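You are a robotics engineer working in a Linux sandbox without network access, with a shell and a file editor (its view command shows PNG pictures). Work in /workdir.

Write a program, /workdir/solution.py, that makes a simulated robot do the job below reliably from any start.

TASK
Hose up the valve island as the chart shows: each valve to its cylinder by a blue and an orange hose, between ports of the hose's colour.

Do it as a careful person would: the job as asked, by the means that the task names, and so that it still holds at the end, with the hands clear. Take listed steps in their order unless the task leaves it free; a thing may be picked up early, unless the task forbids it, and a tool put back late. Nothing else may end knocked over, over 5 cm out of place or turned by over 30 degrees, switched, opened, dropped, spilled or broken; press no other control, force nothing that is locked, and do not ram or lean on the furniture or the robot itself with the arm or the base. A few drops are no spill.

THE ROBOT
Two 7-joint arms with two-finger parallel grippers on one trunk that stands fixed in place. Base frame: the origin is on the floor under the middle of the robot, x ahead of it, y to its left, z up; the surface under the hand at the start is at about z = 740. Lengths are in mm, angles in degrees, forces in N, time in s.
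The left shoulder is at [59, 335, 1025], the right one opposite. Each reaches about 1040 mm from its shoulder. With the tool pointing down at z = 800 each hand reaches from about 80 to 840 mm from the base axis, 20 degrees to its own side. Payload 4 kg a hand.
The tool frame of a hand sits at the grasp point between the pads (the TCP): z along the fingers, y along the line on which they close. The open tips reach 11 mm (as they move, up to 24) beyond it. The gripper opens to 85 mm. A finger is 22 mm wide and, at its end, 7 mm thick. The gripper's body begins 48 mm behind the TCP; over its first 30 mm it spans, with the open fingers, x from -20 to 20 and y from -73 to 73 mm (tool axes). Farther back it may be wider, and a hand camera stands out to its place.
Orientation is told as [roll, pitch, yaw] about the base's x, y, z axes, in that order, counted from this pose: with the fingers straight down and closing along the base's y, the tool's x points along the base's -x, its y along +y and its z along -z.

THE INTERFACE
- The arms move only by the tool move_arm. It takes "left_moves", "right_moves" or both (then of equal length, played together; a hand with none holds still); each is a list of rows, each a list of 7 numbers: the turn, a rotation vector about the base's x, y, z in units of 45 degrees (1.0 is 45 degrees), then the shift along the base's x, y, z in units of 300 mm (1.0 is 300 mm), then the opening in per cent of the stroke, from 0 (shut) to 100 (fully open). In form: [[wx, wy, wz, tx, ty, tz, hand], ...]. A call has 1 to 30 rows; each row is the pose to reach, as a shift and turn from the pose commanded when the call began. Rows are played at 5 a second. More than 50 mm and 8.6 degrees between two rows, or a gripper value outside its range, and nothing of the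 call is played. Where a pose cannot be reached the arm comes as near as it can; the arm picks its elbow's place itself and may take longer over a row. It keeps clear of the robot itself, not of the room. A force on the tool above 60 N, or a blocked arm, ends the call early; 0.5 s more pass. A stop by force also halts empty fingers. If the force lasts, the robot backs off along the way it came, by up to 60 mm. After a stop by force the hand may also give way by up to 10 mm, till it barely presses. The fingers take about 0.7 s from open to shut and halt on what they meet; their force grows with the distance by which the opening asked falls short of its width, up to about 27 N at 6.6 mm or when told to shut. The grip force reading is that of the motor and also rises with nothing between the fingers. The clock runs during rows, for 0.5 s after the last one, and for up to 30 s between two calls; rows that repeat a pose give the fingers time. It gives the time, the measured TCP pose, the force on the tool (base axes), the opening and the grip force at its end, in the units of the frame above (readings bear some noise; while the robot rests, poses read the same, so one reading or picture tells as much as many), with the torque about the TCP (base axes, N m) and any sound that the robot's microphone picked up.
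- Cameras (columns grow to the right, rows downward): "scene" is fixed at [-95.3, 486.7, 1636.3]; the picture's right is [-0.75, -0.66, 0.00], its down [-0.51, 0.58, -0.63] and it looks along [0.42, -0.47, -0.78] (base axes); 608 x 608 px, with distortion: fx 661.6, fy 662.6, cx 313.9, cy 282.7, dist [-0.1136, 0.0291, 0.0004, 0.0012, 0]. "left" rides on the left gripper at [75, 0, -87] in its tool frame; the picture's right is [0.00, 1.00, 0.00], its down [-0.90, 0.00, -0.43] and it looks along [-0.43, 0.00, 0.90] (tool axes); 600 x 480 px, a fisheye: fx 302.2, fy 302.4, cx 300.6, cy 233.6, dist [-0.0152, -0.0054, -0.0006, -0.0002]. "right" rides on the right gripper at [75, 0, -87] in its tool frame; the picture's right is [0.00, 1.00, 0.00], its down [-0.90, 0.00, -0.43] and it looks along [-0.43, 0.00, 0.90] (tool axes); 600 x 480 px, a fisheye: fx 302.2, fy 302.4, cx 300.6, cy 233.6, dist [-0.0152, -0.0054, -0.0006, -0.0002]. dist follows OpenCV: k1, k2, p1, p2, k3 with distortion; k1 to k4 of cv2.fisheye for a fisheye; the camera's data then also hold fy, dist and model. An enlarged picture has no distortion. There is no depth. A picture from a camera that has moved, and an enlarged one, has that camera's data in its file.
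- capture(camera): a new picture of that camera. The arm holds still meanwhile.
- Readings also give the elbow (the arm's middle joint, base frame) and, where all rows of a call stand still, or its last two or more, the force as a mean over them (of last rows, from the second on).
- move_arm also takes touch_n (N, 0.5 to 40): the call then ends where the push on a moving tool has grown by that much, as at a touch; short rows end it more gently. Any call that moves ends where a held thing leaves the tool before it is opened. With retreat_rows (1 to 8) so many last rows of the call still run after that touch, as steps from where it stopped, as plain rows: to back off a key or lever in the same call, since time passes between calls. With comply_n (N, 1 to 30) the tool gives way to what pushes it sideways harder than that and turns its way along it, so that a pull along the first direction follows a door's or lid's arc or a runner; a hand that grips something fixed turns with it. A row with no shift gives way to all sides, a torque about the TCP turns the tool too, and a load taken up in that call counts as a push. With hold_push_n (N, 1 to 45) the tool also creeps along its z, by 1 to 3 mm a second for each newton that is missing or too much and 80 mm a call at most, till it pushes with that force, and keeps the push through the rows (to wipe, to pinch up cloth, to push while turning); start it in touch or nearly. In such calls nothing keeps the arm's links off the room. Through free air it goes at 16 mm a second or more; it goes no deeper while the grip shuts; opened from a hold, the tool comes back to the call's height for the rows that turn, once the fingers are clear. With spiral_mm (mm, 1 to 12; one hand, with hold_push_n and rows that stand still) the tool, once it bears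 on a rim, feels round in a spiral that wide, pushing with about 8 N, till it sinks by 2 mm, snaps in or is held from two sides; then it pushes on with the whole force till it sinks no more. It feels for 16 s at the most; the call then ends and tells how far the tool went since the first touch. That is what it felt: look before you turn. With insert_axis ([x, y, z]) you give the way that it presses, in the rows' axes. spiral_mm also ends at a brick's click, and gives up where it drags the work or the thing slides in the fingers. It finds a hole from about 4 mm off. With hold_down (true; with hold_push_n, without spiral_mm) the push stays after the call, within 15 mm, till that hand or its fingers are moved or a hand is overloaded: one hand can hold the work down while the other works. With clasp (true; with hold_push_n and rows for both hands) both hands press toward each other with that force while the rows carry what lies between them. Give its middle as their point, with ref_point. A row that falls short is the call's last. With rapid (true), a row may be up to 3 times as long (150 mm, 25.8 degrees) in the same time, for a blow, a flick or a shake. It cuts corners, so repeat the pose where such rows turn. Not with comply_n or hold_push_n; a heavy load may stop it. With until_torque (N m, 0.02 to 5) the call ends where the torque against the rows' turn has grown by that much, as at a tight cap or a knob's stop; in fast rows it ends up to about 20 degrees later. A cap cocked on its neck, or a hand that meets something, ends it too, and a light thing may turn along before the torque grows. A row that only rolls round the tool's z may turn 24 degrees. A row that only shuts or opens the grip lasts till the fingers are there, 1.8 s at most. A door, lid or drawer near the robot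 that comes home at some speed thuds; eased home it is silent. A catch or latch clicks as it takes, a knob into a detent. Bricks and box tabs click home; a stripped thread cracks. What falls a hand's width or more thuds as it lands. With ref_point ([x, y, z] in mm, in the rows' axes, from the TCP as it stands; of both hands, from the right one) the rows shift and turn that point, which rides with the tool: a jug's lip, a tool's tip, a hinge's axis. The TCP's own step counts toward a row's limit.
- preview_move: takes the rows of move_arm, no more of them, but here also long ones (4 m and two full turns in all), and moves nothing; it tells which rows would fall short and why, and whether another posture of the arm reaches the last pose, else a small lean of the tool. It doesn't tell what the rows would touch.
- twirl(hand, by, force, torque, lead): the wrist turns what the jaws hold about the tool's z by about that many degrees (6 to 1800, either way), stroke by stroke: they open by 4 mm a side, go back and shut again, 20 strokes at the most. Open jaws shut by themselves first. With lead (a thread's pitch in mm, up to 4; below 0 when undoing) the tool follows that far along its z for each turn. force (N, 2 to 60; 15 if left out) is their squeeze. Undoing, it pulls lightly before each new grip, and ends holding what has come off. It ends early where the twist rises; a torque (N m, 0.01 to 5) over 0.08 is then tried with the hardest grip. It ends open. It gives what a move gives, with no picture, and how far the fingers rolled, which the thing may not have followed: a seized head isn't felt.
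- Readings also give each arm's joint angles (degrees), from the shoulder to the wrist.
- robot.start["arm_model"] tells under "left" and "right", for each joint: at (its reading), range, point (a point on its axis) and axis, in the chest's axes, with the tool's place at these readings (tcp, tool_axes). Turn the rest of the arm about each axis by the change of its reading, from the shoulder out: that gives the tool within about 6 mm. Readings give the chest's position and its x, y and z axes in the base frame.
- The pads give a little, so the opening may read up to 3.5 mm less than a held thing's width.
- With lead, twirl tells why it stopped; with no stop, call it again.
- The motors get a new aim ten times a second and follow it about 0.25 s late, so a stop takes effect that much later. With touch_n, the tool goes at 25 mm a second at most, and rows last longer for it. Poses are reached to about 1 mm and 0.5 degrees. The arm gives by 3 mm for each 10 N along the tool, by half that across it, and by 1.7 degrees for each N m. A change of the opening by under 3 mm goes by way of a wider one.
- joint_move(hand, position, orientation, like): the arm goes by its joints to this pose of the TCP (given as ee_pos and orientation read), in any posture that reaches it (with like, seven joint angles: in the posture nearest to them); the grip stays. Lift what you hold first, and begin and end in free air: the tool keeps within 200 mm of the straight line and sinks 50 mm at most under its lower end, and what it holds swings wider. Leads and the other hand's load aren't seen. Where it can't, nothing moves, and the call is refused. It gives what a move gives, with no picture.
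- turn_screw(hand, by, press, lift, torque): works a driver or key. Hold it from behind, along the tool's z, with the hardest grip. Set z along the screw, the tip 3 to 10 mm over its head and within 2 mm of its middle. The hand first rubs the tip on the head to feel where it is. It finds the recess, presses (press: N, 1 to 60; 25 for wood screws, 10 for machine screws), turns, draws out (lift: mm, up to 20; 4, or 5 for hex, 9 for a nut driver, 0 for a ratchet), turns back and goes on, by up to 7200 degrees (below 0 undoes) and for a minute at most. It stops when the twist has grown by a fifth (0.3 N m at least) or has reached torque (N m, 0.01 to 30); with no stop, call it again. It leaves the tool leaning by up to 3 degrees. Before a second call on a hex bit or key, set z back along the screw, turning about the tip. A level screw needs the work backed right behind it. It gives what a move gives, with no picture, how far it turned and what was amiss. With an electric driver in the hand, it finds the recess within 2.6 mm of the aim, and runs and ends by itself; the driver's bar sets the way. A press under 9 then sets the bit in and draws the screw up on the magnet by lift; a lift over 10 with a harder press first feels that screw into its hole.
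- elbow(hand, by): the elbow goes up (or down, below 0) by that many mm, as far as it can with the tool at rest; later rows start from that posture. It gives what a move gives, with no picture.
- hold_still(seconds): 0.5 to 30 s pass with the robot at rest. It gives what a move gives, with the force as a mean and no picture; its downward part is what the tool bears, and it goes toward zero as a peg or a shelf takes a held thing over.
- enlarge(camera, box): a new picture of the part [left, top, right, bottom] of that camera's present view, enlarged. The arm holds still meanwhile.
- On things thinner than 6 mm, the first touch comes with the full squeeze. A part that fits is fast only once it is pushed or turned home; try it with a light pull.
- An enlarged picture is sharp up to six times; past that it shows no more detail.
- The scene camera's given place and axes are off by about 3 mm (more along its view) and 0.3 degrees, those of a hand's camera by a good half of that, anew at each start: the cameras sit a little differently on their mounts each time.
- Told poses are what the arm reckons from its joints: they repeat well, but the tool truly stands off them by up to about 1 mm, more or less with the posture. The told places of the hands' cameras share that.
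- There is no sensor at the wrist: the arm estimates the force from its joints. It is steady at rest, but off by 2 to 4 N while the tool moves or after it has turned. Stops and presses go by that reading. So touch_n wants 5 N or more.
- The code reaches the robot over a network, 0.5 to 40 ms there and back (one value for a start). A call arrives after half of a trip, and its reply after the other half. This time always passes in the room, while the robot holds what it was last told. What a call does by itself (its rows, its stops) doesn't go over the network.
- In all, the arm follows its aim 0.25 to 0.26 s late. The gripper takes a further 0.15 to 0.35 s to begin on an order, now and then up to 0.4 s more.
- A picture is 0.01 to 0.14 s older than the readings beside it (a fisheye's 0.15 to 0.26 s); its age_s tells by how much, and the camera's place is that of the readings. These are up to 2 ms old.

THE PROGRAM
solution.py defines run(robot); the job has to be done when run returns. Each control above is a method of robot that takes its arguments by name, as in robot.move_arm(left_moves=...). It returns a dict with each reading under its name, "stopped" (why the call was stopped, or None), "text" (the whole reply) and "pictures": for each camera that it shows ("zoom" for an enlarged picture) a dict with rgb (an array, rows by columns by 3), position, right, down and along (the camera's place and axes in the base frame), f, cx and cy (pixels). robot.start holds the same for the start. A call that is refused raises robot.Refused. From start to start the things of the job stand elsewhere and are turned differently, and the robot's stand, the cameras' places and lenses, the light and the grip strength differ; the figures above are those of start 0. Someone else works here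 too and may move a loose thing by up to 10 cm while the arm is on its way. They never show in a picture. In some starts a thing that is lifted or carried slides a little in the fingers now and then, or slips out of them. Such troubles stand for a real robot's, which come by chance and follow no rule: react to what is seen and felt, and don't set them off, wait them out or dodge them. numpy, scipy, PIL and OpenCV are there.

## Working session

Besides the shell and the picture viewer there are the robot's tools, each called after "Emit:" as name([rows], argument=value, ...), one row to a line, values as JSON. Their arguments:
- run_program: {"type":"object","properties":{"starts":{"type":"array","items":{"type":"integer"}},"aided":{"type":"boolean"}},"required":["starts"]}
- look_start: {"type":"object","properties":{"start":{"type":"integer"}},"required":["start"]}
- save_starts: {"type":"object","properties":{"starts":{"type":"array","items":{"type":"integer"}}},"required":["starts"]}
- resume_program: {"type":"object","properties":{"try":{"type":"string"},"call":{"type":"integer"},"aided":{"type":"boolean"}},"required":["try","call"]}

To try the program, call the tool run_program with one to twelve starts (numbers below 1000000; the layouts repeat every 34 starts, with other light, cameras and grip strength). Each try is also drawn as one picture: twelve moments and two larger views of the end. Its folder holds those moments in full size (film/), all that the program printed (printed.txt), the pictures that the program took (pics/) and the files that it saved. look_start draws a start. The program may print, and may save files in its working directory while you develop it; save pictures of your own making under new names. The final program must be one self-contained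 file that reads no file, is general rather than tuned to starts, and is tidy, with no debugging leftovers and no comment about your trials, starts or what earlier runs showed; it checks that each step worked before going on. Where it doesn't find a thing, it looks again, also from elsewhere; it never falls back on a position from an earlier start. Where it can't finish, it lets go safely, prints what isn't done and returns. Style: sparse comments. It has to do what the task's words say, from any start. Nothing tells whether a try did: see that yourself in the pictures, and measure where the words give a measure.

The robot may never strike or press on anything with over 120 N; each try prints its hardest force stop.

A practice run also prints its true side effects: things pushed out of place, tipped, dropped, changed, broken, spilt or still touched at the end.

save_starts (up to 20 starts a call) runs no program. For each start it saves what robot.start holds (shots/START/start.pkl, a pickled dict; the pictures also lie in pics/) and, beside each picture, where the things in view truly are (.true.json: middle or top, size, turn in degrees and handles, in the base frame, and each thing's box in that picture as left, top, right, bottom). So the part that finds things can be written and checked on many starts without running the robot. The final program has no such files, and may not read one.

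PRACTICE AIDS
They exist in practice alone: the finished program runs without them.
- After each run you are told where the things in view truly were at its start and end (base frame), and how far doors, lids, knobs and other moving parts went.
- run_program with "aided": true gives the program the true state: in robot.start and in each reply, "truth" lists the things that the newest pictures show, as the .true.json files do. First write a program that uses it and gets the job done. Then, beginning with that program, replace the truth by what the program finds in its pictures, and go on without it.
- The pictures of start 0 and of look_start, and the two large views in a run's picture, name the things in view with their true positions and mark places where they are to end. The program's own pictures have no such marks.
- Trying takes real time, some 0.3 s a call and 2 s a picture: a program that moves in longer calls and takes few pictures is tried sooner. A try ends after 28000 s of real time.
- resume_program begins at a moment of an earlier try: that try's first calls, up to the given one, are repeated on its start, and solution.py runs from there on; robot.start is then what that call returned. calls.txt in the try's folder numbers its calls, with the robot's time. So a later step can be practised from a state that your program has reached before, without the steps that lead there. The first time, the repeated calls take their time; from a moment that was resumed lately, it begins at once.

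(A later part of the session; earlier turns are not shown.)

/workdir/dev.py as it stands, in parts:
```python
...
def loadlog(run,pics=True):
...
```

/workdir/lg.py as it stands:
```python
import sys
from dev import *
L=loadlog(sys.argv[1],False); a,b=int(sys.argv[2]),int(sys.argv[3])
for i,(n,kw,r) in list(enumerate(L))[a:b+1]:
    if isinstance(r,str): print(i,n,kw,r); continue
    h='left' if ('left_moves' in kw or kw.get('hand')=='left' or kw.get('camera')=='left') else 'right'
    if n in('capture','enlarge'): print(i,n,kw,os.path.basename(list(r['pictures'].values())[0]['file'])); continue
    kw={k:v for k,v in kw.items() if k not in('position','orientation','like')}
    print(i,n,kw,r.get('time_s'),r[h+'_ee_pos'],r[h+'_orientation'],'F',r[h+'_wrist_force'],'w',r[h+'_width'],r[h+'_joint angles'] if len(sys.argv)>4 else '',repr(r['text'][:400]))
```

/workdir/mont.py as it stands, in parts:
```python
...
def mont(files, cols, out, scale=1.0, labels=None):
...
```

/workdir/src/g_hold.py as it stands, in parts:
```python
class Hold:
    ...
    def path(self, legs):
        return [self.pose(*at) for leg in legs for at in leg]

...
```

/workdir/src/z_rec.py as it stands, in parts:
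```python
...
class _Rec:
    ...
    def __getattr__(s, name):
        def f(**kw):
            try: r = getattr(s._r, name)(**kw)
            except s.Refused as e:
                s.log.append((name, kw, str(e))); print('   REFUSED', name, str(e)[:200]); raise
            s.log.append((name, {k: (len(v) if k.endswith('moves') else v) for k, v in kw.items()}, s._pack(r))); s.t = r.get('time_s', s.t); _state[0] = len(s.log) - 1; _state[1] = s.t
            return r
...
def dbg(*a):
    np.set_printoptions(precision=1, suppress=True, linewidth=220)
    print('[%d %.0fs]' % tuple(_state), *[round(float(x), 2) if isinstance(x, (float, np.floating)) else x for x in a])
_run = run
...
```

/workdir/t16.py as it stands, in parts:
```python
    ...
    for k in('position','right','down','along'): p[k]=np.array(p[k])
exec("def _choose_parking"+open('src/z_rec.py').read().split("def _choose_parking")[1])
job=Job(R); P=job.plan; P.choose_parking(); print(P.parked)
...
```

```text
[169 360s] in hand [-0.5 -0.4 -0.4  0.4  1.7 15.2] 0.26 free [-0.3 -0.3  3.9] 0.22 15.7
[169 360s] ring [-1.3 -1.1]
[171 366s] pressed [-0.8  1.2 -0.8] True 15.7 and): it sank and bears again, or is held from two 0.6
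[174 369s] pull 3.8 8.3
[176 370s] in hand [-0.6 -0.4 -0.6 -0.3 -0.8 15.3] 0.31 free [-0.4 -0.3  4.1] 0.26 15.7
[176 370s] ring [-1. -1.]
[178 376s] pressed [-0.3  1.  -0.7] True 15.7 and): it sank and bears again, or is held from two 3.0
[181 379s] pull 3.5 6.9
[189 395s]    obs failed
[193 399s]   cand [-201.5  119.2  746.9] [-0. -1. -0.] True 269.34 476.53 0.24 744.85 off 73.79
[193 399s]   cand [-155.3  175.8  746.9] [ 0.3  0.9 -0. ] True 262.78 116.16 0.01 753.06 off 2.28
[197 404s]   cand [-200.1  118.7  746.9] [-0. -1. -0.] True 267.86 477.01 0.33 746.85 off 73.25
[197 404s]   cand [-154.   175.4  746.9] [ 0.3  0.9 -0. ] True 261.59 163.36 -0.15 762.91 off 3.42
[201 410s]   cand [-200.1  118.7  746.9] [-0. -1. -0.] True 267.86 477.01 0.33 746.85 off 73.25
[201 410s]   cand [-154.   175.4  746.9] [ 0.3  0.9 -0. ] True 261.59 168.11 -0.14 753.91 off 3.42
[205 416s]   cand [-200.1  118.7  746.9] [-0. -1. -0.] True 267.86 477.01 0.33 746.85 off 73.25
[205 416s]   cand [-154.   175.4  746.9] [ 0.3  0.9 -0. ] True 261.59 119.6 0.11 754.16 off 3.42
[205 416s]   cand [-256.6  -74.2  746.9] [-0. -1. -0.] True 305.79 367.71 0.99 754.01 off 271.05
[209 423s]   cand [-200.1  118.7  746.9] [-0. -1. -0.] True 267.86 477.01 0.33 746.85 off 73.25
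[209 423s]   cand [-154.   175.4  746.9] [ 0.3  0.9 -0. ] True 261.59 121.4 0.12 754.16 off 3.42
[209 423s]   cand [-256.6  -74.2  746.9] [-0. -1. -0.] True 305.79 367.71 0.99 754.01 off 271.05
Not done: the free end of a blue hose was not found

start 42: the program ran to its end; ended at 798 s after 345 calls; force stops 0; side effects: none; picture: runs/014_start42/film.png
truly, at the start (base frame, mm): blue air hose middle [360.0, 236.0, 743.0]; blue hose plug middle [339.0, 53.0, 747.0], turned -5.0 degrees; blue hose plug middle [369.0, 421.0, 747.0], turned -5.0 degrees; blue air hose middle [425.0, 242.0, 743.0]; blue hose plug middle [428.0, 57.0, 747.0], turned 3.0 degrees; blue hose plug middle [411.0, 426.0, 747.0], turned 3.0 degrees; blue air hose middle [494.0, 232.0, 743.0]; blue hose plug middle [477.0, 48.0, 747.0], turned -4.0 degrees; blue hose plug middle [501.0, 416.0, 747.0], turned -4.0 degrees; orange air hose middle [399.0, -153.0, 744.0]; orange hose plug middle [381.0, 31.0, 747.0], turned 2.0 degrees; orange hose plug middle [446.0, -329.0, 747.0], turned 30.0 degrees; orange air hose middle [397.0, -248.0, 743.0]; orange hose plug middle [420.0, -65.0, 747.0], turned -9.0 degrees; orange hose plug middle [363.0, -429.0, 747.0], turned -8.0 degrees; orange air hose middle [505.0, -232.0, 743.0]
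truly, at the end (base frame, mm): blue air hose middle [614.0, -130.0, 832.0]; blue hose plug middle [610.0, 0.0, 798.0], turned -40.0 degrees; blue hose plug middle [610.0, -235.0, 798.0], turned 64.0 degrees; blue air hose middle [585.0, -80.0, 823.0]; blue hose plug middle [610.0, 38.0, 798.0], turned -120.0 degrees; blue hose plug middle [610.0, -140.0, 798.0], turned 63.0 degrees; blue air hose middle [504.0, 140.0, 794.0]; blue hose plug middle [394.0, 109.0, 747.0], turned 163.0 degrees; blue hose plug middle [610.0, 185.0, 797.0], turned 63.0 degrees; orange air hose middle [399.0, -153.0, 744.0]; orange hose plug middle [381.0, 31.0, 747.0], turned 2.0 degrees; orange hose plug middle [446.0, -329.0, 747.0], turned 30.0 degrees; orange air hose middle [397.0, -248.0, 743.0]; orange hose plug middle [420.0, -65.0, 747.0], turned -9.0 degrees; orange hose plug middle [363.0, -429.0, 747.0], turned -8.0 degrees; orange air hose middle [505.0, -232.0, 743.0]
.8] 0.21 free [-0.1  1.6  2.4] 0.33 15.1
[221 540s] ring [-1.9 -0.8]
[223 545s] pressed [-0.6 -0.8 -0.1] True 13.5 and): it sank and bears again, or is held from two 0.2
[225 547s] pull 1.0 10.2
[230 555s]    obs done
[238 564s]   landings (3, 'blue') [15.  15.  15.  15.   1.3  1.2  1.2  1.2  1.1  1.1  1.1  1.   0.5  0.6  0.6  0.7  0.9  0.9  1.  15.  15.  15.  15. ]
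[238 564s]   landings (0, 'blue') [15.   1.8  1.6  1.6  1.7  1.7  2.4  3.3  2.6  0.8  0.3  0.2  0.2  0.3  0.3  0.4  0.4  0.5  0.5  0.5 15.  15.  15. ]
[238 564s]   cand [-93.1 385.3 746.5] 1.06 7.86
[238 564s]   cand [-95.6  52.4 746.5] 1.06 3.98
[238 564s] LEAD left (3, 'blue') [-95.6  52.4 746.5] rest [-190.4   95.     0. ] back -155.02 3.98
[243 586s] close True [746.3 293.    2.1   5.3] [-1.2  0.   0. ] [7. 7. 7.]
[248 593s] in hand [-0.5 -1.1  0.4 -0.5  3.3 16.3] 0.35 free [-1.3  2.4 -6.7] 0.3 15.6
[257 623s] in hand [-0.8 -1.   1.3 -0.9  4.6 16.4] 0.41 free [-2.9  5.8 20.1] 0.64 15.6
[257 623s] BAD HOLD
[266 648s]    obs failed
[274 660s]   cand [-132.2  356.5  746.5] 1.06 7.31
[274 660s] LEAD right (0, 'blue') [-132.2  356.5  746.5] rest [-213.   103.2    0. ] back 154.98 7.31
[280 679s] close True [745.9  97.5   2.8   2. ] [ 1.4 -0.1  0. ] [6.4 6.4 6.4]
[285 686s] in hand [-0.1 -0.4  0.5  0.7  1.9 15.4] 0.19 free [-0.3  1.1 -3. ] 0.16 15.6
[294 717s] in hand [-0.2 -0.4  0.8 -0.8 -1.  15.1] 0.29 free [-0.1  0.7  1.8] 0.28 15.6
[294 717s] ring [ 2.6 -0.1]
[296 723s] pressed [-1.2  0.6 -1.2] True 15.6 and): it sank and bears again, or is held from two 1.1
[298 726s] pull 0.3 8.8
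[303 733s]    obs done
[307 738s]   cand [-183.5  114.9  746.5] [-0.5 -0.9  0. ] True 234.29 11.05 0.97 840.58 off 31.78
[307 738s] TRAIL left (3, 'blue') back -155.02 1.4
[313 752s] close True [747.   61.2  -2.2   1.2] [-0.9  0.9  0. ] [6.8 6.8 6.8]
[318 758s] in hand [-1.9 -0.6  0.5  3.9  1.  16.7] 0.45 free [-2.1  5.5 14.5] 0.44 14.0
[318 758s] BAD HOLD
[324 767s]    obs failed
[328 770s]   cand [-176.4  112.5  746.5] [-0.3 -1.  -0. ] True 228.37 228.53 -0.23 908.29 off 7.45
[332 775s]   cand [-176.4  112.5  746.5] [-0.3 -1.  -0. ] True 228.37 233.62 -0.23 762.55 off 7.45
[336 780s]   cand [-176.4  112.5  746.5] [-0.3 -1.  -0. ] True 228.37 235.79 0.06 749.67 off 7.45
[340 785s]   cand [-176.4  112.5  746.5] [-0.3 -1.  -0. ] True 228.37 235.79 0.06 749.67 off 7.45
[344 791s]   cand [-176.4  112.5  746.5] [-0.3 -1.  -0. ] True 228.37 235.79 0.06 749.67 off 7.45
Not done: the free end of a blue hose was not found

start 43: the program ran to its end; ended at 447 s after 192 calls; force stops 0; side effects: none; picture: runs/014_start43/film.png
truly, at the start (base frame, mm): blue air hose middle [395.0, 212.0, 743.0]; blue hose plug middle [367.0, 30.0, 747.0], turned -7.0 degrees; blue hose plug middle [412.0, 396.0, 747.0], turned -7.0 degrees; blue air hose middle [475.0, 113.0, 743.0]; blue hose plug middle [424.0, -64.0, 747.0], turned -15.0 degrees; blue hose plug middle [516.0, 293.0, 747.0], turned -15.0 degrees; blue air hose middle [407.0, 131.0, 743.0]; blue hose plug middle [375.0, -51.0, 747.0], turned -8.0 degrees; blue hose plug middle [427.0, 315.0, 747.0], turned -8.0 degrees; orange air hose middle [329.0, -286.0, 743.0]; orange hose plug middle [316.0, -102.0, 747.0], turned 2.0 degrees; orange hose plug middle [330.0, -471.0, 747.0], turned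 2.0 degrees; orange air hose middle [379.0, -313.0, 743.0]; orange hose plug middle [367.0, -128.0, 747.0], turned 2.0 degrees; orange hose plug middle [380.0, -497.0, 747.0], turned 2.0 degrees; orange air hose middle [484.0, -206.0, 743.0]
truly, at the end (base frame, mm): blue air hose middle [333.0, 255.0, 745.0]; blue hose plug middle [336.0, 85.0, 747.0], turned 22.0 degrees; blue hose plug middle [415.0, 399.0, 747.0], turned -11.0 degrees; blue air hose middle [475.0, 113.0, 743.0]; blue hose plug middle [424.0, -64.0, 747.0], turned -15.0 degrees; blue hose plug middle [516.0, 293.0, 747.0], turned -15.0 degrees; blue air hose middle [539.0, -21.0, 789.0]; blue hose plug middle [610.0, -100.0, 798.0], turned -52.0 degrees; blue hose plug middle [405.0, -29.0, 747.0], turned 132.0 degrees; orange air hose middle [329.0, -286.0, 743.0]; orange hose plug middle [316.0, -102.0, 747.0], turned 2.0 degrees; orange hose plug middle [330.0, -471.0, 747.0], turned 2.0 degrees; orange air hose middle [379.0, -313.0, 743.0]; orange hose plug middle [367.0, -128.0, 747.0], turned 2.0 degrees; orange hose plug middle [380.0, -497.0, 747.0], turned 2.0 degrees; orange air hose middle [484.0, -206.0, 743.0]
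1  410.8  748.3] 2.42 6.25
[83 195s]   cand [-194.1   50.5  748.3] 2.42 8.41
[83 195s] LEAD right (5, 'blue') [-143.1  410.8  748.3] rest [-138.2 -431.9    0. ] back 154.86 6.25
[88 210s] close True [747.1  81.6   2.8  -3.5] [ 1.9 -2.1  0. ] [6.6 6.6 6.6]
[93 217s] in hand [ 0.4  0.3 -1.  -0.1  1.1 15.5] 0.1 free [ 0.3 -0.7 -1.3] 0.09 15.7
[102 249s] in hand [ 0.2  0.3 -0.9 -0.4  1.7 15.4] 0.13 free [ 0.4 -1.1  2.9] 0.12 15.7
[102 249s] ring [-2.1  0.7]
[104 254s] pressed [ 0.9 -0.4 -2.7] True 15.7 and): it sank and bears again, or is held from two 1.5
[107 258s] pull 3.7 8.5
[109 259s] in hand [-0.4  0.4 -0.2  0.9  1.8 15.6] 0.2 free [-0.2  0.8  8.4] 0.08 15.7
[109 259s] ring [-1.   0.6]
[111 278s] pressed [7.2 1.3 8.2] False 14.0  6.1
[113 280s] in hand [-3.1  1.1 -3.7 -4.   3.7 16.7] 0.54 free [-1.5 -8.2 30.7] 0.54 14.0
[113 280s] BAD HOLD
[123 309s]    obs failed
[141 335s]   cand [-185.7   77.7  748.3] 2.42 6.24
[141 335s] LEAD left (2, 'blue') [-185.7   77.7  748.3] rest [-190.4  133.     0. ] back -155.14 6.24
[147 354s] close True [748.4  90.5  -2.8  -5.9] [1.1 2.4 0. ] [6.7 6.7 6.7]
[152 361s] in hand [ 0.2 -0.6 -0.3 -0.  -1.2 15.5] 0.17 free [-0.   0.2 -3.2] 0.15 15.7
[161 392s] in hand [-0.4  0.1  0.4  0.9 -3.4 15.8] 0.4 free [-0.3  0.5  1. ] 0.32 15.1
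[161 392s] ring [-2.2  0.8]
[163 398s] pressed [-0.5 -0.9 -0.6] True 15.1 and): it sank and bears again, or is held from two 0.5
[165 400s] pull 1.3 9.7
[170 408s]    obs done
[174 412s]   cand [-143.4   38.9  748.3] [-0.3 -1.  -0. ] True 187.39 346.6 0.94 747.71 off 105.17
[174 412s]   cand [-160.5   73.4  748.3] [-0.7 -0.7 -0. ] True 213.49 356.21 0.56 794.56 off 66.67
[178 418s]   cand [-143.4   38.9  748.3] [-0.3 -1.  -0. ] True 187.39 347.04 0.95 746.48 off 105.17
[178 418s]   cand [-160.5   73.4  748.3] [-0.7 -0.7 -0. ] True 213.49 362.85 0.8 754.93 off 66.67
[183 428s]   cand [-143.4   38.9  748.3] [-0.3 -1.  -0. ] True 187.39 347.6 0.95 746.34 off 105.17
[183 428s]   cand [-160.5   73.4  748.3] [-0.7 -0.7 -0. ] True 213.49 359.81 0.69 763.78 off 66.67
[187 434s]   cand [-143.4   38.9  748.3] [-0.3 -1.  -0. ] True 187.39 347.6 0.95 746.34 off 105.17
[187 434s]   cand [-160.5   73.4  748.3] [-0.7 -0.7 -0. ] True 213.49 360.9 0.73 757.82 off 66.67
[191 441s]   cand [-143.4   38.9  748.3] [-0.3 -1.  -0. ] True 187.39 347.6 0.95 746.34 off 105.17
[191 441s]   cand [-160.5   73.4  748.3] [-0.7 -0.7 -0. ] True 213.49 360.9 0.73 757.82 off 66.67
Not done: the free end of a blue hose was not found

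start 44: the program ran to its end; ended at 572 s after 252 calls; force stops 0; side effects: none; picture: runs/014_start44/film.png
truly, at the start (base frame, mm): blue air hose middle [297.0, 104.0, 743.0]; blue hose plug middle [286.0, -80.0, 747.0], turned -6.0 degrees; blue hose plug middle [294.0, 289.0, 747.0], turned -1.0 degrees; blue air hose middle [280.0, -4.0, 743.0]; blue hose plug middle [263.0, -188.0, 747.0], turned -3.0 degrees; blue hose plug middle [286.0, 181.0, 747.0], turned -4.0 degrees; blue air hose middle [437.0, 146.0, 743.0]; blue hose plug middle [437.0, -39.0, 747.0], turned 2.0 degrees; blue hose plug middle [425.0, 330.0, 747.0], turned 2.0 degrees; orange air hose middle [365.0, -451.0, 745.0]; orange hose plug middle [391.0, -272.0, 747.0], turned 2.0 degrees; orange hose plug middle [296.0, -620.0, 747.0], turned -21.0 degrees; orange air hose middle [354.0, -437.0, 743.0]; orange hose plug middle [343.0, -253.0, 747.0], turned 1.0 degrees; orange hose plug middle [355.0, -622.0, 747.0], turned 2.0 degrees; orange air hose middle [382.0, -361.0, 743.0]
truly, at the end (base frame, mm): blue air hose middle [277.0, 109.0, 744.0]; blue hose plug middle [258.0, -74.0, 747.0], turned -2.0 degrees; blue hose plug middle [292.0, 285.0, 747.0], turned 30.0 degrees; blue air hose middle [272.0, 14.0, 747.0]; blue hose plug middle [312.0, -158.0, 747.0], turned 25.0 degrees; blue hose plug middle [299.0, 183.0, 747.0], turned 9.0 degrees; blue air hose middle [466.0, -92.0, 787.0]; blue hose plug middle [560.0, -150.0, 798.0], turned -3.0 degrees; blue hose plug middle [394.0, 22.0, 748.0], turned 7.0 degrees; orange air hose middle [365.0, -451.0, 745.0]; orange hose plug middle [391.0, -272.0, 747.0], turned 2.0 degrees; orange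 hose plug middle [296.0, -620.0, 747.0], turned -21.0 degrees; orange air hose middle [354.0, -437.0, 743.0]; orange hose plug middle [343.0, -253.0, 747.0], turned 1.0 degrees; orange hose plug middle [355.0, -622.0, 747.0], turned 2.0 degrees; orange air hose middle [382.0, -361.0, 743.0]
-0.9 -2.6 15.4] 0.26 free [-0.2  1.8 -4.9] 0.22 15.6
[196 465s] in hand [ 0.1 -0.6  0.7 -0.7 -2.7 15.3] 0.2 free [ 0.1  0.7 -0.1] 0.2 15.6
[196 465s] ring [ 0.6 -0.6]
[198 471s] pressed [-1.2 -1.  -0.7] True 15.6 and): it sank and bears again, or is held from two 1.2
[200 473s] pull 1.1 9.0
[205 482s]    obs done
[209 486s]   cand [-208.3   -4.4  747. ] [ 0.4 -0.9 -0. ] True 248.3 400.76 1.0 747.0 off 213.91
[209 486s]   cand [-110.3  169.8  747. ] [-0.9  0.5 -0. ] True 226.81 9.61 0.98 835.61 off 39.24
[209 486s]   cand [-260.9   78.7  747. ] [-0. -1. -0.] True 311.04 445.75 0.55 747.85 off 171.02
[209 486s] TRAIL right (5, 'blue') back 130.12 3.43
[215 502s] close True [747.4 152.8   2.8   5.7] [ 1.1 -0.3  0. ] [6.4 6.4 6.4]
[220 509s] in hand [-0.1 -0.9  2.3 -0.9  7.8 14.2] 0.18 free [-0.4  2.8 -3.4] 0.17 15.1
[224 520s] in hand: nothing
[231 535s]    obs failed
[235 539s]   cand [-124.7  169.9  747. ] [-0.1  1.  -0. ] True 236.68 301.09 0.17 751.95 off 14.4
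[235 539s]   cand [-207.4   -6.5  747. ] [ 0.4 -0.9 -0. ] True 247.52 391.79 0.76 748.91 off 201.32
[235 539s]   cand [-260.5   77.5  747. ] [-0. -1. -0.] True 310.32 412.04 0.12 745.03 off 176.29
[239 544s]   cand [-208.1   -6.2  747. ] [ 0.4 -0.9  0. ] True 248.17 399.99 1.0 747.0 off 201.37
[239 544s]   cand [-124.7  169.8  747. ] [-0.1  1.  -0. ] True 236.54 279.84 0.23 749.86 off 14.32
[239 544s]   cand [-260.8   77.6  747. ] [-0. -1. -0.] True 310.62 463.26 0.42 750.27 off 176.48
[243 549s]   cand [-208.1   -6.2  747. ] [ 0.4 -0.9  0. ] True 248.17 399.99 1.0 747.0 off 201.37
[243 549s]   cand [-124.7  169.8  747. ] [-0.1  1.  -0. ] True 236.54 275.38 0.23 748.93 off 14.32
[243 549s]   cand [-260.8   77.6  747. ] [-0. -1. -0.] True 310.62 463.26 0.42 750.27 off 176.48
[247 555s]   cand [-124.7  169.8  747. ] [-0.1  1.  -0. ] True 236.54 273.2 0.22 747.0 off 14.32
[247 555s]   cand [-260.8   77.6  747. ] [-0. -1. -0.] True 310.62 463.26 0.42 750.27 off 176.48
[247 555s]   cand [-208.8   -4.7  747. ] [ 0.4 -0.9  0. ] True 248.79 402.63 0.97 747.0 off 200.38
[251 562s]   cand [-124.7  169.8  747. ] [-0.1  1.  -0. ] True 236.54 273.2 0.22 747.0 off 14.32
[251 562s]   cand [-260.8   77.6  747. ] [-0. -1. -0.] True 310.62 463.26 0.42 750.27 off 176.48
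[251 562s]   cand [-208.8   -4.7  747. ] [ 0.4 -0.9  0. ] True 248.79 402.63 0.97 747.0 off 200.38
[251 562s]   cand [ 210.6 -118.8  814.3] [ 0.5  0.2 -0.8] False 207.91 286.96 0.67 1120.0 off 431.64
Not done: the free end of a blue hose was not found

start 45: the program ran to its end; ended at 1068 s after 568 calls; force stops 0; side effects: none; picture: runs/014_start45/film.png
truly, at the start (base frame, mm): blue air hose middle [477.0, 104.0, 743.0]; blue hose plug middle [475.0, -81.0, 747.0], turned 4.0 degrees; blue hose plug middle [496.0, 288.0, 747.0], turned -14.0 degrees; blue air hose middle [514.0, 26.0, 743.0]; blue hose plug middle [522.0, -155.0, 747.0], turned -10.0 degrees; blue hose plug middle [483.0, 207.0, 750.0], turned 5.0 degrees; blue air hose middle [518.0, 26.0, 744.0]; blue hose plug middle [482.0, -155.0, 747.0], turned -7.0 degrees; blue hose plug middle [548.0, 209.0, 747.0], turned -11.0 degrees; orange air hose middle [546.0, -510.0, 743.0]; orange hose plug middle [481.0, -337.0, 747.0], turned 19.0 degrees; orange hose plug middle [599.0, -687.0, 747.0], turned 19.0 degrees; orange air hose middle [457.0, -394.0, 743.0]; orange hose plug middle [420.0, -213.0, 747.0], turned 9.0 degrees; orange hose plug middle [481.0, -577.0, 747.0], turned 10.0 degrees; orange air hose middle [584.0, -345.0, 743.0]
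truly, at the end (base frame, mm): blue air hose middle [709.0, -220.0, 815.0]; blue hose plug middle [710.0, -162.0, 797.0], turned -88.0 degrees; blue hose plug middle [710.0, -340.0, 798.0], turned 90.0 degrees; blue air hose middle [642.0, -141.0, 790.0]; blue hose plug middle [491.0, -78.0, 747.0], turned -97.0 degrees; blue hose plug middle [710.0, -238.0, 800.0], turned 117.0 degrees; blue air hose middle [723.0, -307.0, 869.0]; blue hose plug middle [710.0, -200.0, 798.0], turned -65.0 degrees; blue hose plug middle [710.0, -435.0, 799.0], turned 118.0 degrees; orange air hose middle [546.0, -510.0, 743.0]; orange hose plug middle [481.0, -337.0, 747.0], turned 19.0 degrees; orange hose plug middle [599.0, -687.0, 747.0], turned 19.0 degrees; orange air hose middle [457.0, -394.0, 743.0]; orange hose plug middle [420.0, -213.0, 747.0], turned 9.0 degrees; orange hose plug middle [481.0, -577.0, 747.0], turned 10.0 degrees; orange air hose middle [584.0, -345.0, 743.0]
essed [-3.  -1.4 -2. ] True 15.6 and): it sank and bears again, or is held from two 0.9
[395 783s] pull 3.8 6.7
[397 785s] in hand [-0.5 -0.4 -0.6 -0.1 -1.4 15.2] 0.24 free [-0.3 -0.7  3.2] 0.22 15.6
[397 785s] ring [ 2.2 -0.8]
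[399 791s] pressed [-2.1 -1.1 -1.4] True 15.6 and): it sank and bears again, or is held from two 0.4
[402 795s] pull 2.4 8.6
[407 802s]    obs done
[411 807s]   cand [-198.1  103.   747.1] [-1.   0.2  0. ] True 276.71 20.99 0.85 842.15 off 11.09
[411 807s] SHIFT right [-198.1  103.   747.1] [-203.    70.2    0. ] 2.94
[416 815s] close True [744.5 169.3  -0.8   5.3] [ 0.2 -1.2  0. ] [4.7 4.7 4.7 5.3 5.3 5.3]
[431 840s]   cand [-205.9   72.2  747.1] [-1. -0. -0.] True 269.37 55.7 1.0 897.59 off 3.42
[431 840s] SHIFT right [-205.9   72.2  747.1] [-175.2  118.4    0. ] 4.12
[436 847s] close True [744.9 181.9  -0.5  -3.4] [ 0.8 -0.1  0. ] [6.8 6.8 6.8 7.2 7.2 7.2]
[451 872s]   cand [-177.   120.9  747.1] [-1.   0.1 -0. ] True 268.87 60.49 1.0 904.21 off 3.02
[451 872s] SHIFT right [-177.   120.9  747.1] [-203.    70.2    0. ] 3.02
[456 880s] close True [746.3 173.   -0.3  -4.2] [ 0.6 -0.4  0. ] [4.8 4.8 4.8 5.3 5.3 5.3]
[471 904s]   cand [-206.1   71.8  747.1] [-1. -0. -0.] True 269.47 62.72 1.0 905.23 off 3.47
[471 904s] SHIFT right [-206.1   71.8  747.1] [-175.2  118.4    0. ] 2.46
[476 911s] close True [745.3 180.8  -0.2  -3.8] [0.8 0.2 0. ] [6.4 6.4 6.4 6.8 6.8 6.8]
[491 936s]   cand [-177.6  121.4  747.1] [-1.   0.1 -0. ] True 269.68 53.25 0.76 893.25 off 3.83
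[491 936s] SHIFT right [-177.6  121.4  747.1] [-203.    70.2    0. ] 3.02
[496 943s] close True [746.4 172.2  -0.2  -4.5] [0.5 0.1 0. ] [4.6 4.6 4.6 5.2 5.2 5.2]
[511 968s]   cand [-205.3   71.7  747.1] [-1. -0. -0.] True 268.66 50.79 1.0 888.77 off 2.69
[511 968s] SHIFT right [-205.3   71.7  747.1] [-175.2  118.4    0. ] 3.68
[516 974s] close True [745.  181.7   0.1  -3.3] [0.4 0.2 0. ] [5.  5.  5.  5.6 5.6 5.6]
[531 1000s]   cand [-176.2  120.2  747.1] [-1.   0.1 -0. ] True 267.85 47.73 0.69 883.41 off 2.05
[531 1000s] SHIFT right [-176.2  120.2  747.1] [-203.    70.2    0. ] 3.02
[536 1007s] close True [744.5 173.4  -0.1  -3.1] [-0.2 -0.1  0. ] [4.9 4.9 4.9 5.4 5.4 5.4]
[551 1032s]   cand [-206.3   72.4  747.1] [-1. -0. -0.] True 269.88 55.13 0.73 894.5 off 3.94
[551 1032s] SHIFT right [-206.3   72.4  747.1] [-175.2  118.4    0. ] 2.45
[556 1039s] close True [744.6 180.5  -0.5  -3.4] [ 0.5 -0.4  0. ] [5.3 5.3 5.3 5.8 5.8 5.8]
Not done: a loose blue plug could not be put in
```

```bash
cd /workdir && for s in 34 35 36 37 38 39 40 41 42 43 44 45; do echo -n "$s $(stat -c %y runs/014_start$s/solution.py | cut -c12-19) $(stat -c %y runs/014_start$s/log.json | cut -c12-19) "; grep -a bench runs/014_start$s/printed.txt | cut -c1-50; done
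python3 - <<'E'
s=open('src/z_rec.py').read()
s=s.replace("""    print('[%d %.0fs]' % tuple(_state), *[round(float(x), 2) if isinstance(x, (float, np.floating)) else x for x in a])""",
"""    print('[%d %.0fs]' % tuple(_state), *[round(float(x), 2) if isinstance(x, (float, np.floating)) else x for x in a], file=open('dbg.txt', 'a'))""")
s=s.replace("print('   REFUSED', name, str(e)[:200])","dbg('   REFUSED', name, str(e)[:200])")
open('src/z_rec.py','w').write(s)
E
for s in 34 35 36 37 38 39 40 41 42 43 44 45; do echo "== $s"; grep -a -E "pull|CARRY|BAD|nothing|bad grip|no room|not there|cannot|descent|withdraw|REFUSED" runs/014_start$s/printed.txt | sed -E 's/^\[([0-9]+) [0-9]+s\] /\1:/' | cut -c1-42 | tr '\n' ';' | sed 's/pull /p/g' | cut -c1-900; echo; done
```

```text
34 09:27:05 10:41:37 [18 57s] bench [ 470.4 -100.8    0. ] 740.49 [3 4 
35 09:27:07 10:23:25 [21 52s] bench [620.4 -50.2   0. ] 739.15 [4 4 8 8
36 09:27:09 09:48:23 [19 49s] bench [ 619.8 -149.9    0. ] 739.91 [5 5 
37 09:27:51 09:57:59 [19 52s] bench [570.3 -49.8   0. ] 739.82 [3 5 7 8
38 09:26:28 10:07:43 [21 53s] bench [ 670.4 -150.     0. ] 740.46 [5 5 
39 09:27:51 10:11:28 [19 54s] bench [570.  -49.9   0. ] 739.92 [3 5 7 8
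40 09:27:50 09:58:15 [19 53s] bench [570.8 -50.6   0. ] 739.42 [3 5 7 8
41 09:26:29 09:42:47 [18 52s] bench [519.7 -50.    0. ] 739.85 [4 5 7 8
42 09:27:53 09:52:47 [20 60s] bench [570.2   0.6   0. ] 739.51 [5 4 7 8
43 09:26:28 09:42:09 [19 53s] bench [567.7 -99.6   0. ] 741.34 [3 5 8 8
44 09:27:09 09:46:09 [19 51s] bench [ 519.8 -149.8    0. ] 740.0 [4 3 6
45 09:26:29 09:57:44 [21 53s] bench [ 670.6 -200.     0. ] 740.06 [3 4 
== 34
58:p1.6 10.5;85:p1.5 11.2;123:p2.1 9.7;150:p1.6 11.7;232:in hand: nothing;274:p1.2 8.9;306:p0.7 9.0;346:p12.6 -8.3;354:p12.8 -8.2;356:BAD HOLD;396:p1.9 10.5;411:no room;454:p1.4 10.1;477:BAD HOLD;495:not there;513:BAD HOLD;531:not there;549:BAD HOLD;609:p2.1 10.7;639:p8.0 -5.1;650:p4.7 -4.5;703:p3.2 6.2;710:p3.1 6.1;718:p10.9 -1.9;770:p0.5 10.9;774:withdraw stopped in row 11 (left hand);788:not there;800:not there;812:not there;886:CARRY STOP fell short 15.7 [-82.5 125.;927:p1.6 8.6;976:p3.3 7.8;983:p3.6 7.2;990:p3.5 6.5;1041:p3.6 5.3;1048:p3.2 4.2;1055:p3.7 4.5;1126:p3.2 7.5;1133:p3.3 5.7;1140:p3.4 5.5;

== 35
63:p3.5 7.5;70:p7.7 -6.3;111:in hand: nothing;151:in hand: nothing;200:p0.3 11.1;242:CARRY STOP None 2.7 [ 23.7  -8.2 840.7;310:p0.1 8.6;348:p1.2 10.0;375:p0.1 12.7;413:p5.4 -0.9;459:in hand: nothing;497:in hand: nothing;539:p0.2 13.0;565:p0.0 8.8;605:p0.1 5.8;669:BAD HOLD;732:p1.8 8.4;775:BAD HOLD;850:CARRY STOP stopped in row 2 (right han;870:BAD HOLD;

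== 36
54:BAD HOLD;103:p0.1 8.6;131:p3.6 6.4;138:p3.2 4.8;145:p3.9 6.4;171:in hand: nothing;216:in hand: nothing;261:in hand: nothing;312:p10.1 -4.8;319:p3.4 7.1;321:BAD HOLD;

== 37
58:p0.2 8.2;84:p0.1 10.1;121:p0.2 9.9;125:withdraw fell short [inf inf inf inf i;148:p0.1 9.8;186:p1.0 12.1;215:p3.2 8.8;221:p1.2 8.3;256:p0.0 8.8;306:p0.2 9.0;341:p1.5 10.4;389:p0.9 9.0;426:p1.2 10.0;454:p1.1 9.7;

== 38
54:CARRY STOP fell short 15.5 [ -27.7 -298;62:withdraw None [inf inf inf inf inf inf ;97:CARRY STOP fell short 15.5 [ -28.1 -300;160:p0.2 8.4;227:p1.1 9.2;288:p2.8 10.8;315:p0.8 9.9;352:p0.2 8.1;381:p3.5 8.2;389:p13.0 -4.1;396:p2.4 8.5;429:CARRY STOP fell short 15.5 [ -67.9 -30;473:p0.8 9.7;520:p1.0 9.5;559:p0.9 9.4;

== 39
58:p1.5 9.5;87:p0.1 8.2;123:p0.2 12.2;127:withdraw fell short [inf inf inf inf i;152:p3.3 8.5;158:p1.1 8.4;198:p12.8 -5.1;205:p3.1 7.6;213:p12.5 -4.2;259:p1.2 10.9;286:p1.4 10.5;328:p0.1 9.9;356:p1.6 8.5;393:p0.5 11.6;421:p1.6 8.1;441:descent stopped in row 6 (right hand):;441:bad grip 31.7;475:p8.0 2.4;519:BAD HOLD;608:p12.6 -5.6;616:p12.9 -5.5;624:p12.7 -4.6;661:BAD HOLD;688:BAD HOLD;

== 40
54:in hand: nothing;104:p1.1 8.2;131:p0.9 11.2;168:p1.6 9.4;215:p3.4 0.1;274:p6.6 -5.1;337:p7.1 -1.4;344:p7.9 -4.9;351:p6.2 -3.7;402:p4.0 6.5;409:p3.5 6.4;415:p3.5 -0.8;

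== 41
60:p3.3 8.4;67:p3.5 9.3;73:p1.6 8.1;102:p3.9 6.4;109:p3.5 7.7;116:p3.6 9.2;167:p3.6 9.5;174:p3.8 8.3;181:p3.5 6.9;

== 42
60:p1.3 9.6;87:p1.1 10.8;120:in hand: nothing;156:BAD HOLD;197:p1.4 9.4;225:p1.0 10.2;257:BAD HOLD;298:p0.3 8.8;318:BAD HOLD;

== 43
55:in hand: nothing;107:p3.7 8.5;113:BAD HOLD;165:p1.3 9.7;

== 44
55:BAD HOLD;101:BAD HOLD;148:BAD HOLD;200:p1.1 9.0;224:in hand: nothing;

== 45
63:p10.1 -3.0;70:p3.3 10.0;77:p2.4 9.5;81:withdraw None [inf inf inf inf inf inf ;120:BAD HOLD;169:p1.3 8.1;189:no room;221:p0.2 8.8;349:p1.2 9.2;388:p4.7 3.9;395:p3.8 6.7;402:p2.4 8.6;
```

```bash
cd /workdir && cat mont.py; cat > pics.py <<'E'
import sys
from dev import *
from mont import mont
fs=[];lab=[];C={}
for a in sys.argv[4:]:
    s,i=a.split(':'); i=int(i); run=sys.argv[1]+'_start'+s
    if run not in C: C[run]=loadlog(run,False)
    L=C[run]
    while L[i][0] not in('capture','enlarge'): i-=1
    fs.append(list(L[i][2]['pictures'].values())[0]['file']); lab.append(f"{s}:{i} {L[i][1]['camera']}")
mont(fs,int(sys.argv[2]),'tmp/a.png',float(sys.argv[3]),lab)
E
python3 pics.py 014 5 0.42 34:232 35:111 35:151 36:171 36:216 40:54 42:120 43:55 44:224 36:54 44:55 44:101 42:156 45:120 39:661; python3 -c "
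import cv2;print(cv2.imread('tmp/a.png').shape)"
```

```text
import sys, cv2, numpy as np
def mont(files, cols, out, scale=1.0, labels=None):
    ims=[]
    for i,f in enumerate(files):
        im=cv2.imread(f) if isinstance(f,str) else f.copy()
        im=cv2.resize(im,None,fx=scale,fy=scale,interpolation=cv2.INTER_AREA if scale<1 else cv2.INTER_CUBIC)
        l=labels[i] if labels else (f if isinstance(f,str) else str(i))
        cv2.putText(im,str(l)[-36:],(4,16),0,0.5,(0,255,255),1)
        ims.append(im)
    h=max(i.shape[0] for i in ims); w=max(i.shape[1] for i in ims)
    rows=(len(ims)+cols-1)//cols
    M=np.zeros((rows*h,cols*w,3),np.uint8)
    for i,im in enumerate(ims): M[(i//cols)*h:(i//cols)*h+im.shape[0],(i%cols)*w:(i%cols)*w+im.shape[1]]=im
    cv2.imwrite(out,M)
if __name__=='__main__':
    mont(sys.argv[4:],int(sys.argv[2]),sys.argv[1],float(sys.argv[3]))
(756, 1260, 3)
```

View /workdir/tmp/a.png

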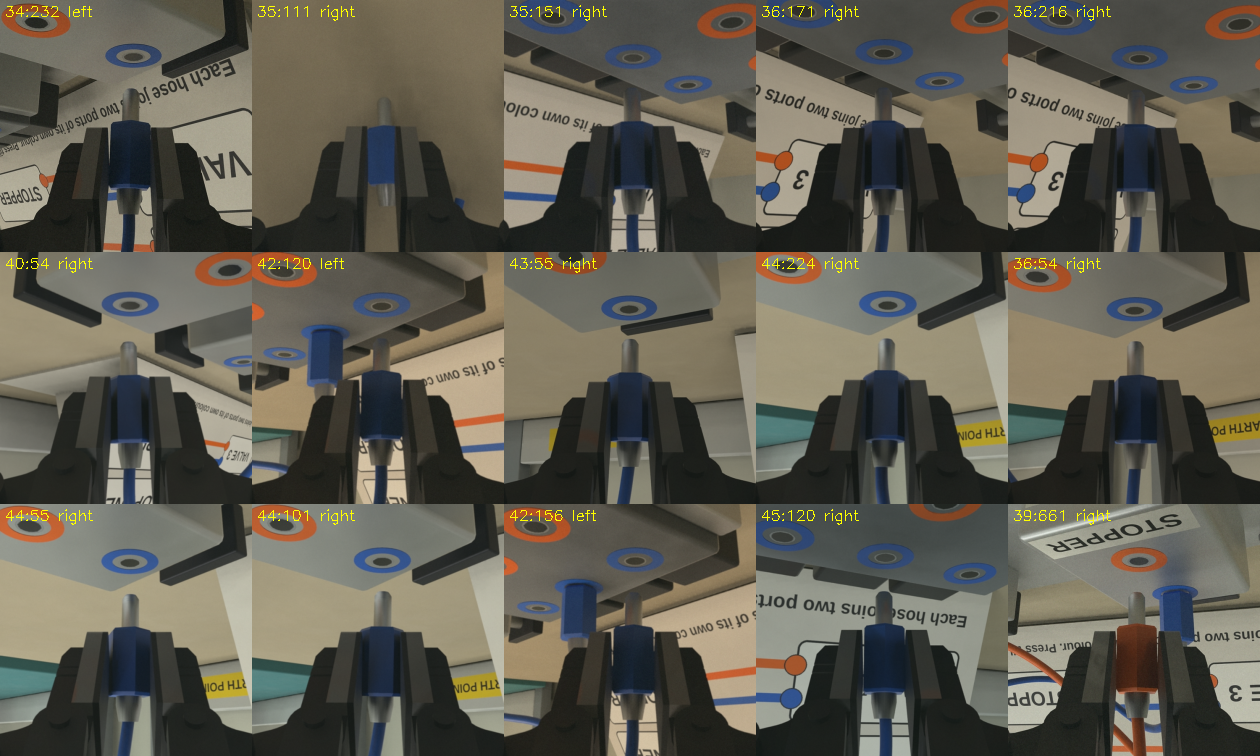

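```bash
cd /workdir && python3 lg.py 014_start39 603 608 | cut -c1-520; echo; python3 lg.py 014_start39 56 58 | cut -c1-520; echo; python3 lg.py 014_start41 57 60 | cut -c1-420; echo;  python3 lg.py 014_start34 1123 1126 | cut -c1-420;
```

```text
603 move_arm {'right_moves': 5} 1330.5 [552.5, 142.9, 831.5] [-0.1, -45.3, -24.9] F [1.5, 0.0, 4.2] w 15.6  "right joints allow a turn about the tool's z of: [290.0, -110.0]"
604 move_arm {'right_moves': 5, 'hold_push_n': 20, 'spiral_mm': 5, 'insert_axis': [0, 0, -1]} 1334.6 [551.7, 144.1, 813.7] [-0.6, -47.8, -25.6] F [1.9, 0.2, 4.7] w 15.6  "right joints allow a turn about the tool's z of: [240.0, -110.0]\nthe right tool went since the first touch: [-0.5, 0.9, -7.0]\nheard: snap\nstopped in row 5 (right hand): it sank and bears again, or is held from two sides; the commanded pose is now the measured one"
605 move_arm {'right_moves': 3} 1335.7 [551.8, 144.0, 813.8] [-0.6, -47.6, -25.6] F [1.8, 1.2, -0.8] w 15.6  "right joints allow a turn about the tool's z of: [240.0, -110.0]"
606 move_arm {'right_moves': 3} 1336.8 [552.0, 144.0, 814.6] [-0.6, -47.4, -25.6] F [1.0, 2.3, -5.5] w 15.6  "right joints allow a turn about the tool's z of: [240.0, -110.0]"
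607 move_arm {'right_moves': 3} 1338.0 [552.0, 144.1, 816.5] [-0.6, -47.3, -25.6] F [-0.1, 2.1, -6.3] w 15.6  "right joints allow a turn about the tool's z of: [240.0, -110.0]"
608 move_arm {'right_moves': 3} 1339.1 [554.4, 143.8, 826.3] [-0.2, -48.3, -26.1] F [2.0, 0.6, 5.6] w 15.6  "right joints allow a turn about the tool's z of: [240.0, -110.0]\nheard: pop"

56 move_arm {'right_moves': 5, 'hold_push_n': 20, 'spiral_mm': 5, 'insert_axis': [0, 0, -1]} 146.6 [597.5, -64.7, 813.1] [0.2, -47.4, 49.7] F [2.6, 0.2, 0.1] w 15.6  "right joints allow a turn about the tool's z of: [160.0, -360.0]\nthe right tool went since the first touch: [-0.6, -0.9, -9.4]\nheard: snap\nstopped in row 5 (right hand): it sank and bears again, or is held from two sides; the commanded pose is now the measured one"
57 move_arm {'right_moves': 3} 147.8 [597.6, -64.6, 813.2] [0.3, -47.2, 49.6] F [2.9, 0.3, -4.8] w 15.6  "right joints allow a turn about the tool's z of: [160.0, -360.0]"
58 move_arm {'right_moves': 3} 148.9 [597.7, -64.2, 814.6] [0.3, -47.0, 49.6] F [2.0, -1.0, -9.5] w 15.6  "right joints allow a turn about the tool's z of: [160.0, -360.0]"

57 move_arm {'left_moves': 5, 'hold_push_n': 20, 'spiral_mm': 5, 'insert_axis': [0, 0, -1]} 154.2 [542.1, -58.3, 813.3] [-0.2, -47.6, 25.7] F [1.1, -1.7, 2.9] w 15.7  "left joints allow a turn about the tool's z of: [130.0, -310.0]\nthe left tool went since the first touch: [-0.9, -0.7, -7.4]\nheard: snap\nstopped in row 5 (left hand): it sank and bears again, or is held from two sides; the commanded pose is now the 
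58 move_arm {'left_moves': 3} 155.3 [542.2, -58.2, 813.4] [-0.1, -47.4, 25.6] F [0.9, -2.5, -2.3] w 15.7  "left joints allow a turn about the tool's z of: [130.0, -310.0]"
59 move_arm {'left_moves': 3} 156.4 [542.7, -58.2, 814.7] [-0.1, -47.1, 25.6] F [-0.3, -2.9, -7.4] w 15.7  "left joints allow a turn about the tool's z of: [130.0, -310.0]"
60 move_arm {'left_moves': 3} 157.5 [542.9, -58.2, 816.6] [-0.1, -47.1, 25.7] F [-0.9, -3.0, -8.4] w 15.7  "left joints allow a turn about the tool's z of: [130.0, -310.0]"

1123 move_arm {'left_moves': 5, 'hold_push_n': 20, 'spiral_mm': 5, 'insert_axis': [0, 0, -1]} 2417.6 [450.4, -138.8, 813.2] [0.2, -46.9, 0.4] F [1.5, 0.6, 2.2] w 15.7  "left joints allow a turn about the tool's z of: [130.0, -220.0]\nthe left tool went since the first touch: [-0.9, 0.0, -9.2]\nheard: snap\nstops so far: 1\nstopped in row 5 (left hand): it sank and bears again, or is held from two sides; the commanded
1124 move_arm {'left_moves': 3} 2418.7 [450.6, -138.8, 813.3] [0.2, -46.7, 0.4] F [1.5, -0.4, -3.1] w 15.7  "left joints allow a turn about the tool's z of: [130.0, -220.0]\nstops so far: 1"
1125 move_arm {'left_moves': 3} 2419.8 [450.6, -138.8, 814.7] [0.2, -46.5, 0.4] F [0.4, 0.0, -6.7] w 15.7  "left joints allow a turn about the tool's z of: [130.0, -220.0]\nstops so far: 1"
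1126 move_arm {'left_moves': 3} 2421.0 [450.9, -138.8, 816.4] [0.2, -46.5, 0.4] F [-0.6, 0.1, -7.5] w 15.7  "left joints allow a turn about the tool's z of: [130.0, -220.0]\nstops so far: 1"
```

```bash
cd /workdir && for s in 34 35 36 37 38 39 40 41 42 43 44 45; do echo -n "$s: "; grep -a "in hand \[" runs/014_start$s/printed.txt | python3 -c "
import sys,re
for l in sys.stdin:
    i=l[1:].split()[0]; x=[float(v) for v in re.findall(r'hand \[(.*?)\]',l)[0].split()]; w=float(l.split()[-1])
    if abs(x[0])>1.8 or abs(x[2])>2.6 or w<15: print(i,x[0],x[2],w,end=' | ')
print()"; done; python3 pics.py 014 6 0.35 35:56 35:60 35:111 35:147 35:237 35:406 35:410 35:455 35:459 35:665 35:669 35:771 35:775 35:816 35:820 35:827 35:866 35:870
```

```text
34: 188 -3.8 12.5 13.5 | 192 -3.2 -2.2 13.5 | 
35: 72 -3.3 0.1 15.6 | 415 -3.6 0.7 15.6 | 419 -3.8 1.0 15.6 | 526 -0.7 2.5 14.8 | 535 -0.8 1.7 14.8 | 610 3.7 -2.2 15.6 | 771 0.6 1.6 14.8 | 775 -1.2 4.0 13.7 | 821 -1.0 -1.6 13.7 | 824 -1.1 -1.4 13.7 | 827 -6.3 3.6 13.7 | 870 -0.3 1.5 13.7 | 
36: 167 -0.1 1.8 13.7 | 212 -0.8 -0.6 13.7 | 314 -1.9 3.9 14.9 | 321 -0.4 -17.9 13.7 | 
37: 
38: 
39: 
40: 217 -3.3 1.1 15.6 | 221 -2.8 1.6 15.2 | 276 -3.2 0.8 15.6 | 280 -5.1 1.3 14.1 | 
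41: 
42: 156 4.5 0.5 15.6 | 318 -1.9 0.5 14.0 | 
43: 113 -3.1 -3.7 14.0 | 
44: 55 -1.3 2.8 15.1 | 101 4.5 3.4 13.7 | 
45: 
```

View /workdir/tmp/a.png

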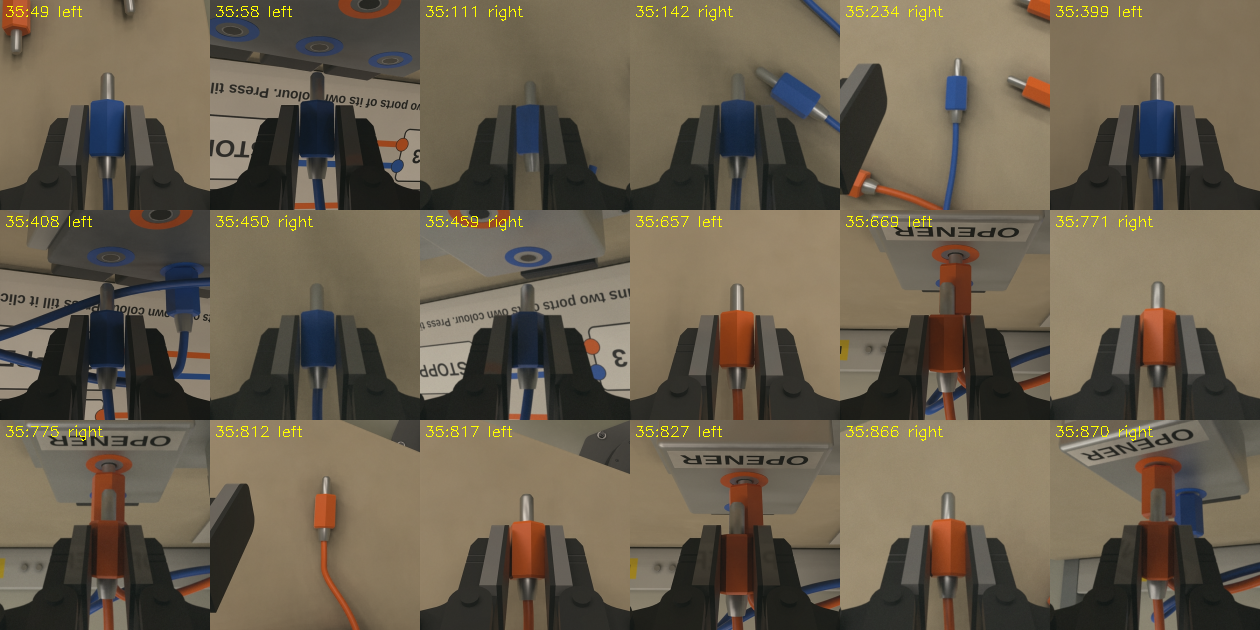

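```bash
cd /workdir && ls runs/014_start37; cat > tw.py <<'E'
import re,sys,numpy as np,glob,os
U={0:185,1:38,2:0,3:-38,4:-140,5:-235}
for d in sorted(glob.glob(f'runs/{sys.argv[1]}_start*')):
    f=d+'/dbg.txt' if os.path.exists(d+'/dbg.txt') else d+'/printed.txt'
    lead=trail=None; cands=[]; last=None
    for l in open(f):
        m=re.search(r'LEAD (\w+) \((\d), .(\w+).\).*rest \[(.*?)\] back (\S+)',l)
        if m: lead=m; last='L'; shifts=0
        m=re.search(r'cand \[(.*?)\] \[(.*?)\] \w+ \S+ (\S+)',l)
        if m: cands.append((float(m[3]),np.array(m[1].split(),float),np.array(m[2].split(),float)))
        if 'SHIFT' in l: cands=[]; shifts=locals().get('shifts',0)+1
        m=re.search(r'TRAIL (\w+) \((\d), .(\w+).\) back (\S+)',l)
        if m: trail=m; c=min(cands,key=lambda c:c[0]); cands=[]; last='T'
        if 'obs done' in l and last=='T':
            A,B=int(lead[2]),int(trail[2]); s=np.sign(U[B]-U[A]); v0=40*(lead[3]=='blue')
            a=np.degrees(np.arctan2(s*(c[1][1]-U[A]),v0-c[1][0])); ax=np.degrees(np.arctan2(s*c[2][1],-c[2][0]))
            bk=np.radians(float(trail[4])); lam=np.degrees(np.arctan2(s*np.sin(bk),-np.cos(bk)))
            print(d[-2:],lead[3][0],A,B,lead[1][0],trail[1][0],'a %4.0f axis %4.0f lean %4.0f twist %4.0f shifts %d'%(a,ax,lam,2*(90-a)-(lam-ax),shifts),l.split()[0])
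E
python3 tw.py 014
```

```text
calls.txt
film
film.png
log.json
pics
printed.txt
solution.py
34 b 5 2 r r a  -20 axis   -6 lean   -0 twist  215 shifts 0 [90
34 b 1 4 r r a   18 axis    6 lean  -25 twist  174 shifts 0 [155
34 b 0 3 r l a   10 axis  -11 lean    0 twist  148 shifts 0 [311
34 o 5 2 r r a   59 axis   79 lean   25 twist  116 shifts 1 [459
34 o 1 4 r l a  -41 axis  -41 lean  -25 twist  246 shifts 2 [775
35 b 5 2 r r a   24 axis   17 lean    0 twist  149 shifts 3 [315
35 b 1 4 r r a  -27 axis  -53 lean  -25 twist  206 shifts 0 [380
35 b 0 3 r r a   24 axis  -37 lean   -0 twist   96 shifts 0 [570
37 b 2 5 r r a   10 axis   -6 lean  -25 twist  180 shifts 0 [89
37 b 4 1 l r a   28 axis   11 lean    0 twist  135 shifts 0 [153
37 b 0 3 r l a   37 axis   24 lean   -0 twist  130 shifts 0 [226
37 o 2 5 r r a  -35 axis  -53 lean  -50 twist  246 shifts 1 [311
37 o 1 4 r l a   49 axis   29 lean   -0 twist  112 shifts 1 [394
37 o 0 3 r l a   38 axis   24 lean   -0 twist  128 shifts 0 [459
38 b 5 2 r r a  -24 axis  -45 lean  -25 twist  207 shifts 2 [232
38 b 4 1 r r a   35 axis   17 lean    0 twist  127 shifts 0 [320
38 b 3 0 l r a   33 axis   37 lean   25 twist  126 shifts 0 [401
38 o 5 2 r r a   42 axis   24 lean   25 twist   94 shifts 1 [525
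39 b 2 5 r l a  -24 axis    0 lean   -0 twist  229 shifts 0 [92
39 b 4 1 l r a   39 axis   29 lean   25 twist  107 shifts 0 [163
39 b 3 0 l l a   35 axis  -37 lean  -25 twist   98 shifts 0 [291
39 o 5 2 l r a   53 axis   37 lean   25 twist   85 shifts 0 [361
39 o 4 1 l r a   43 axis   29 lean   25 twist   97 shifts 0 [426
40 b 5 2 r r a  -31 axis  -11 lean  -50 twist  281 shifts 0 [136
42 b 5 2 r r a  -49 axis  -32 lean  -50 twist  296 shifts 0 [92
42 b 4 1 r l a    2 axis  -18 lean    0 twist  158 shifts 0 [230
45 b 5 2 r r a  -48 axis  -53 lean  -25 twist  247 shifts 2 [174
45 b 1 4 l r a  -31 axis  -18 lean   -0 twist  223 shifts 5 [354
```

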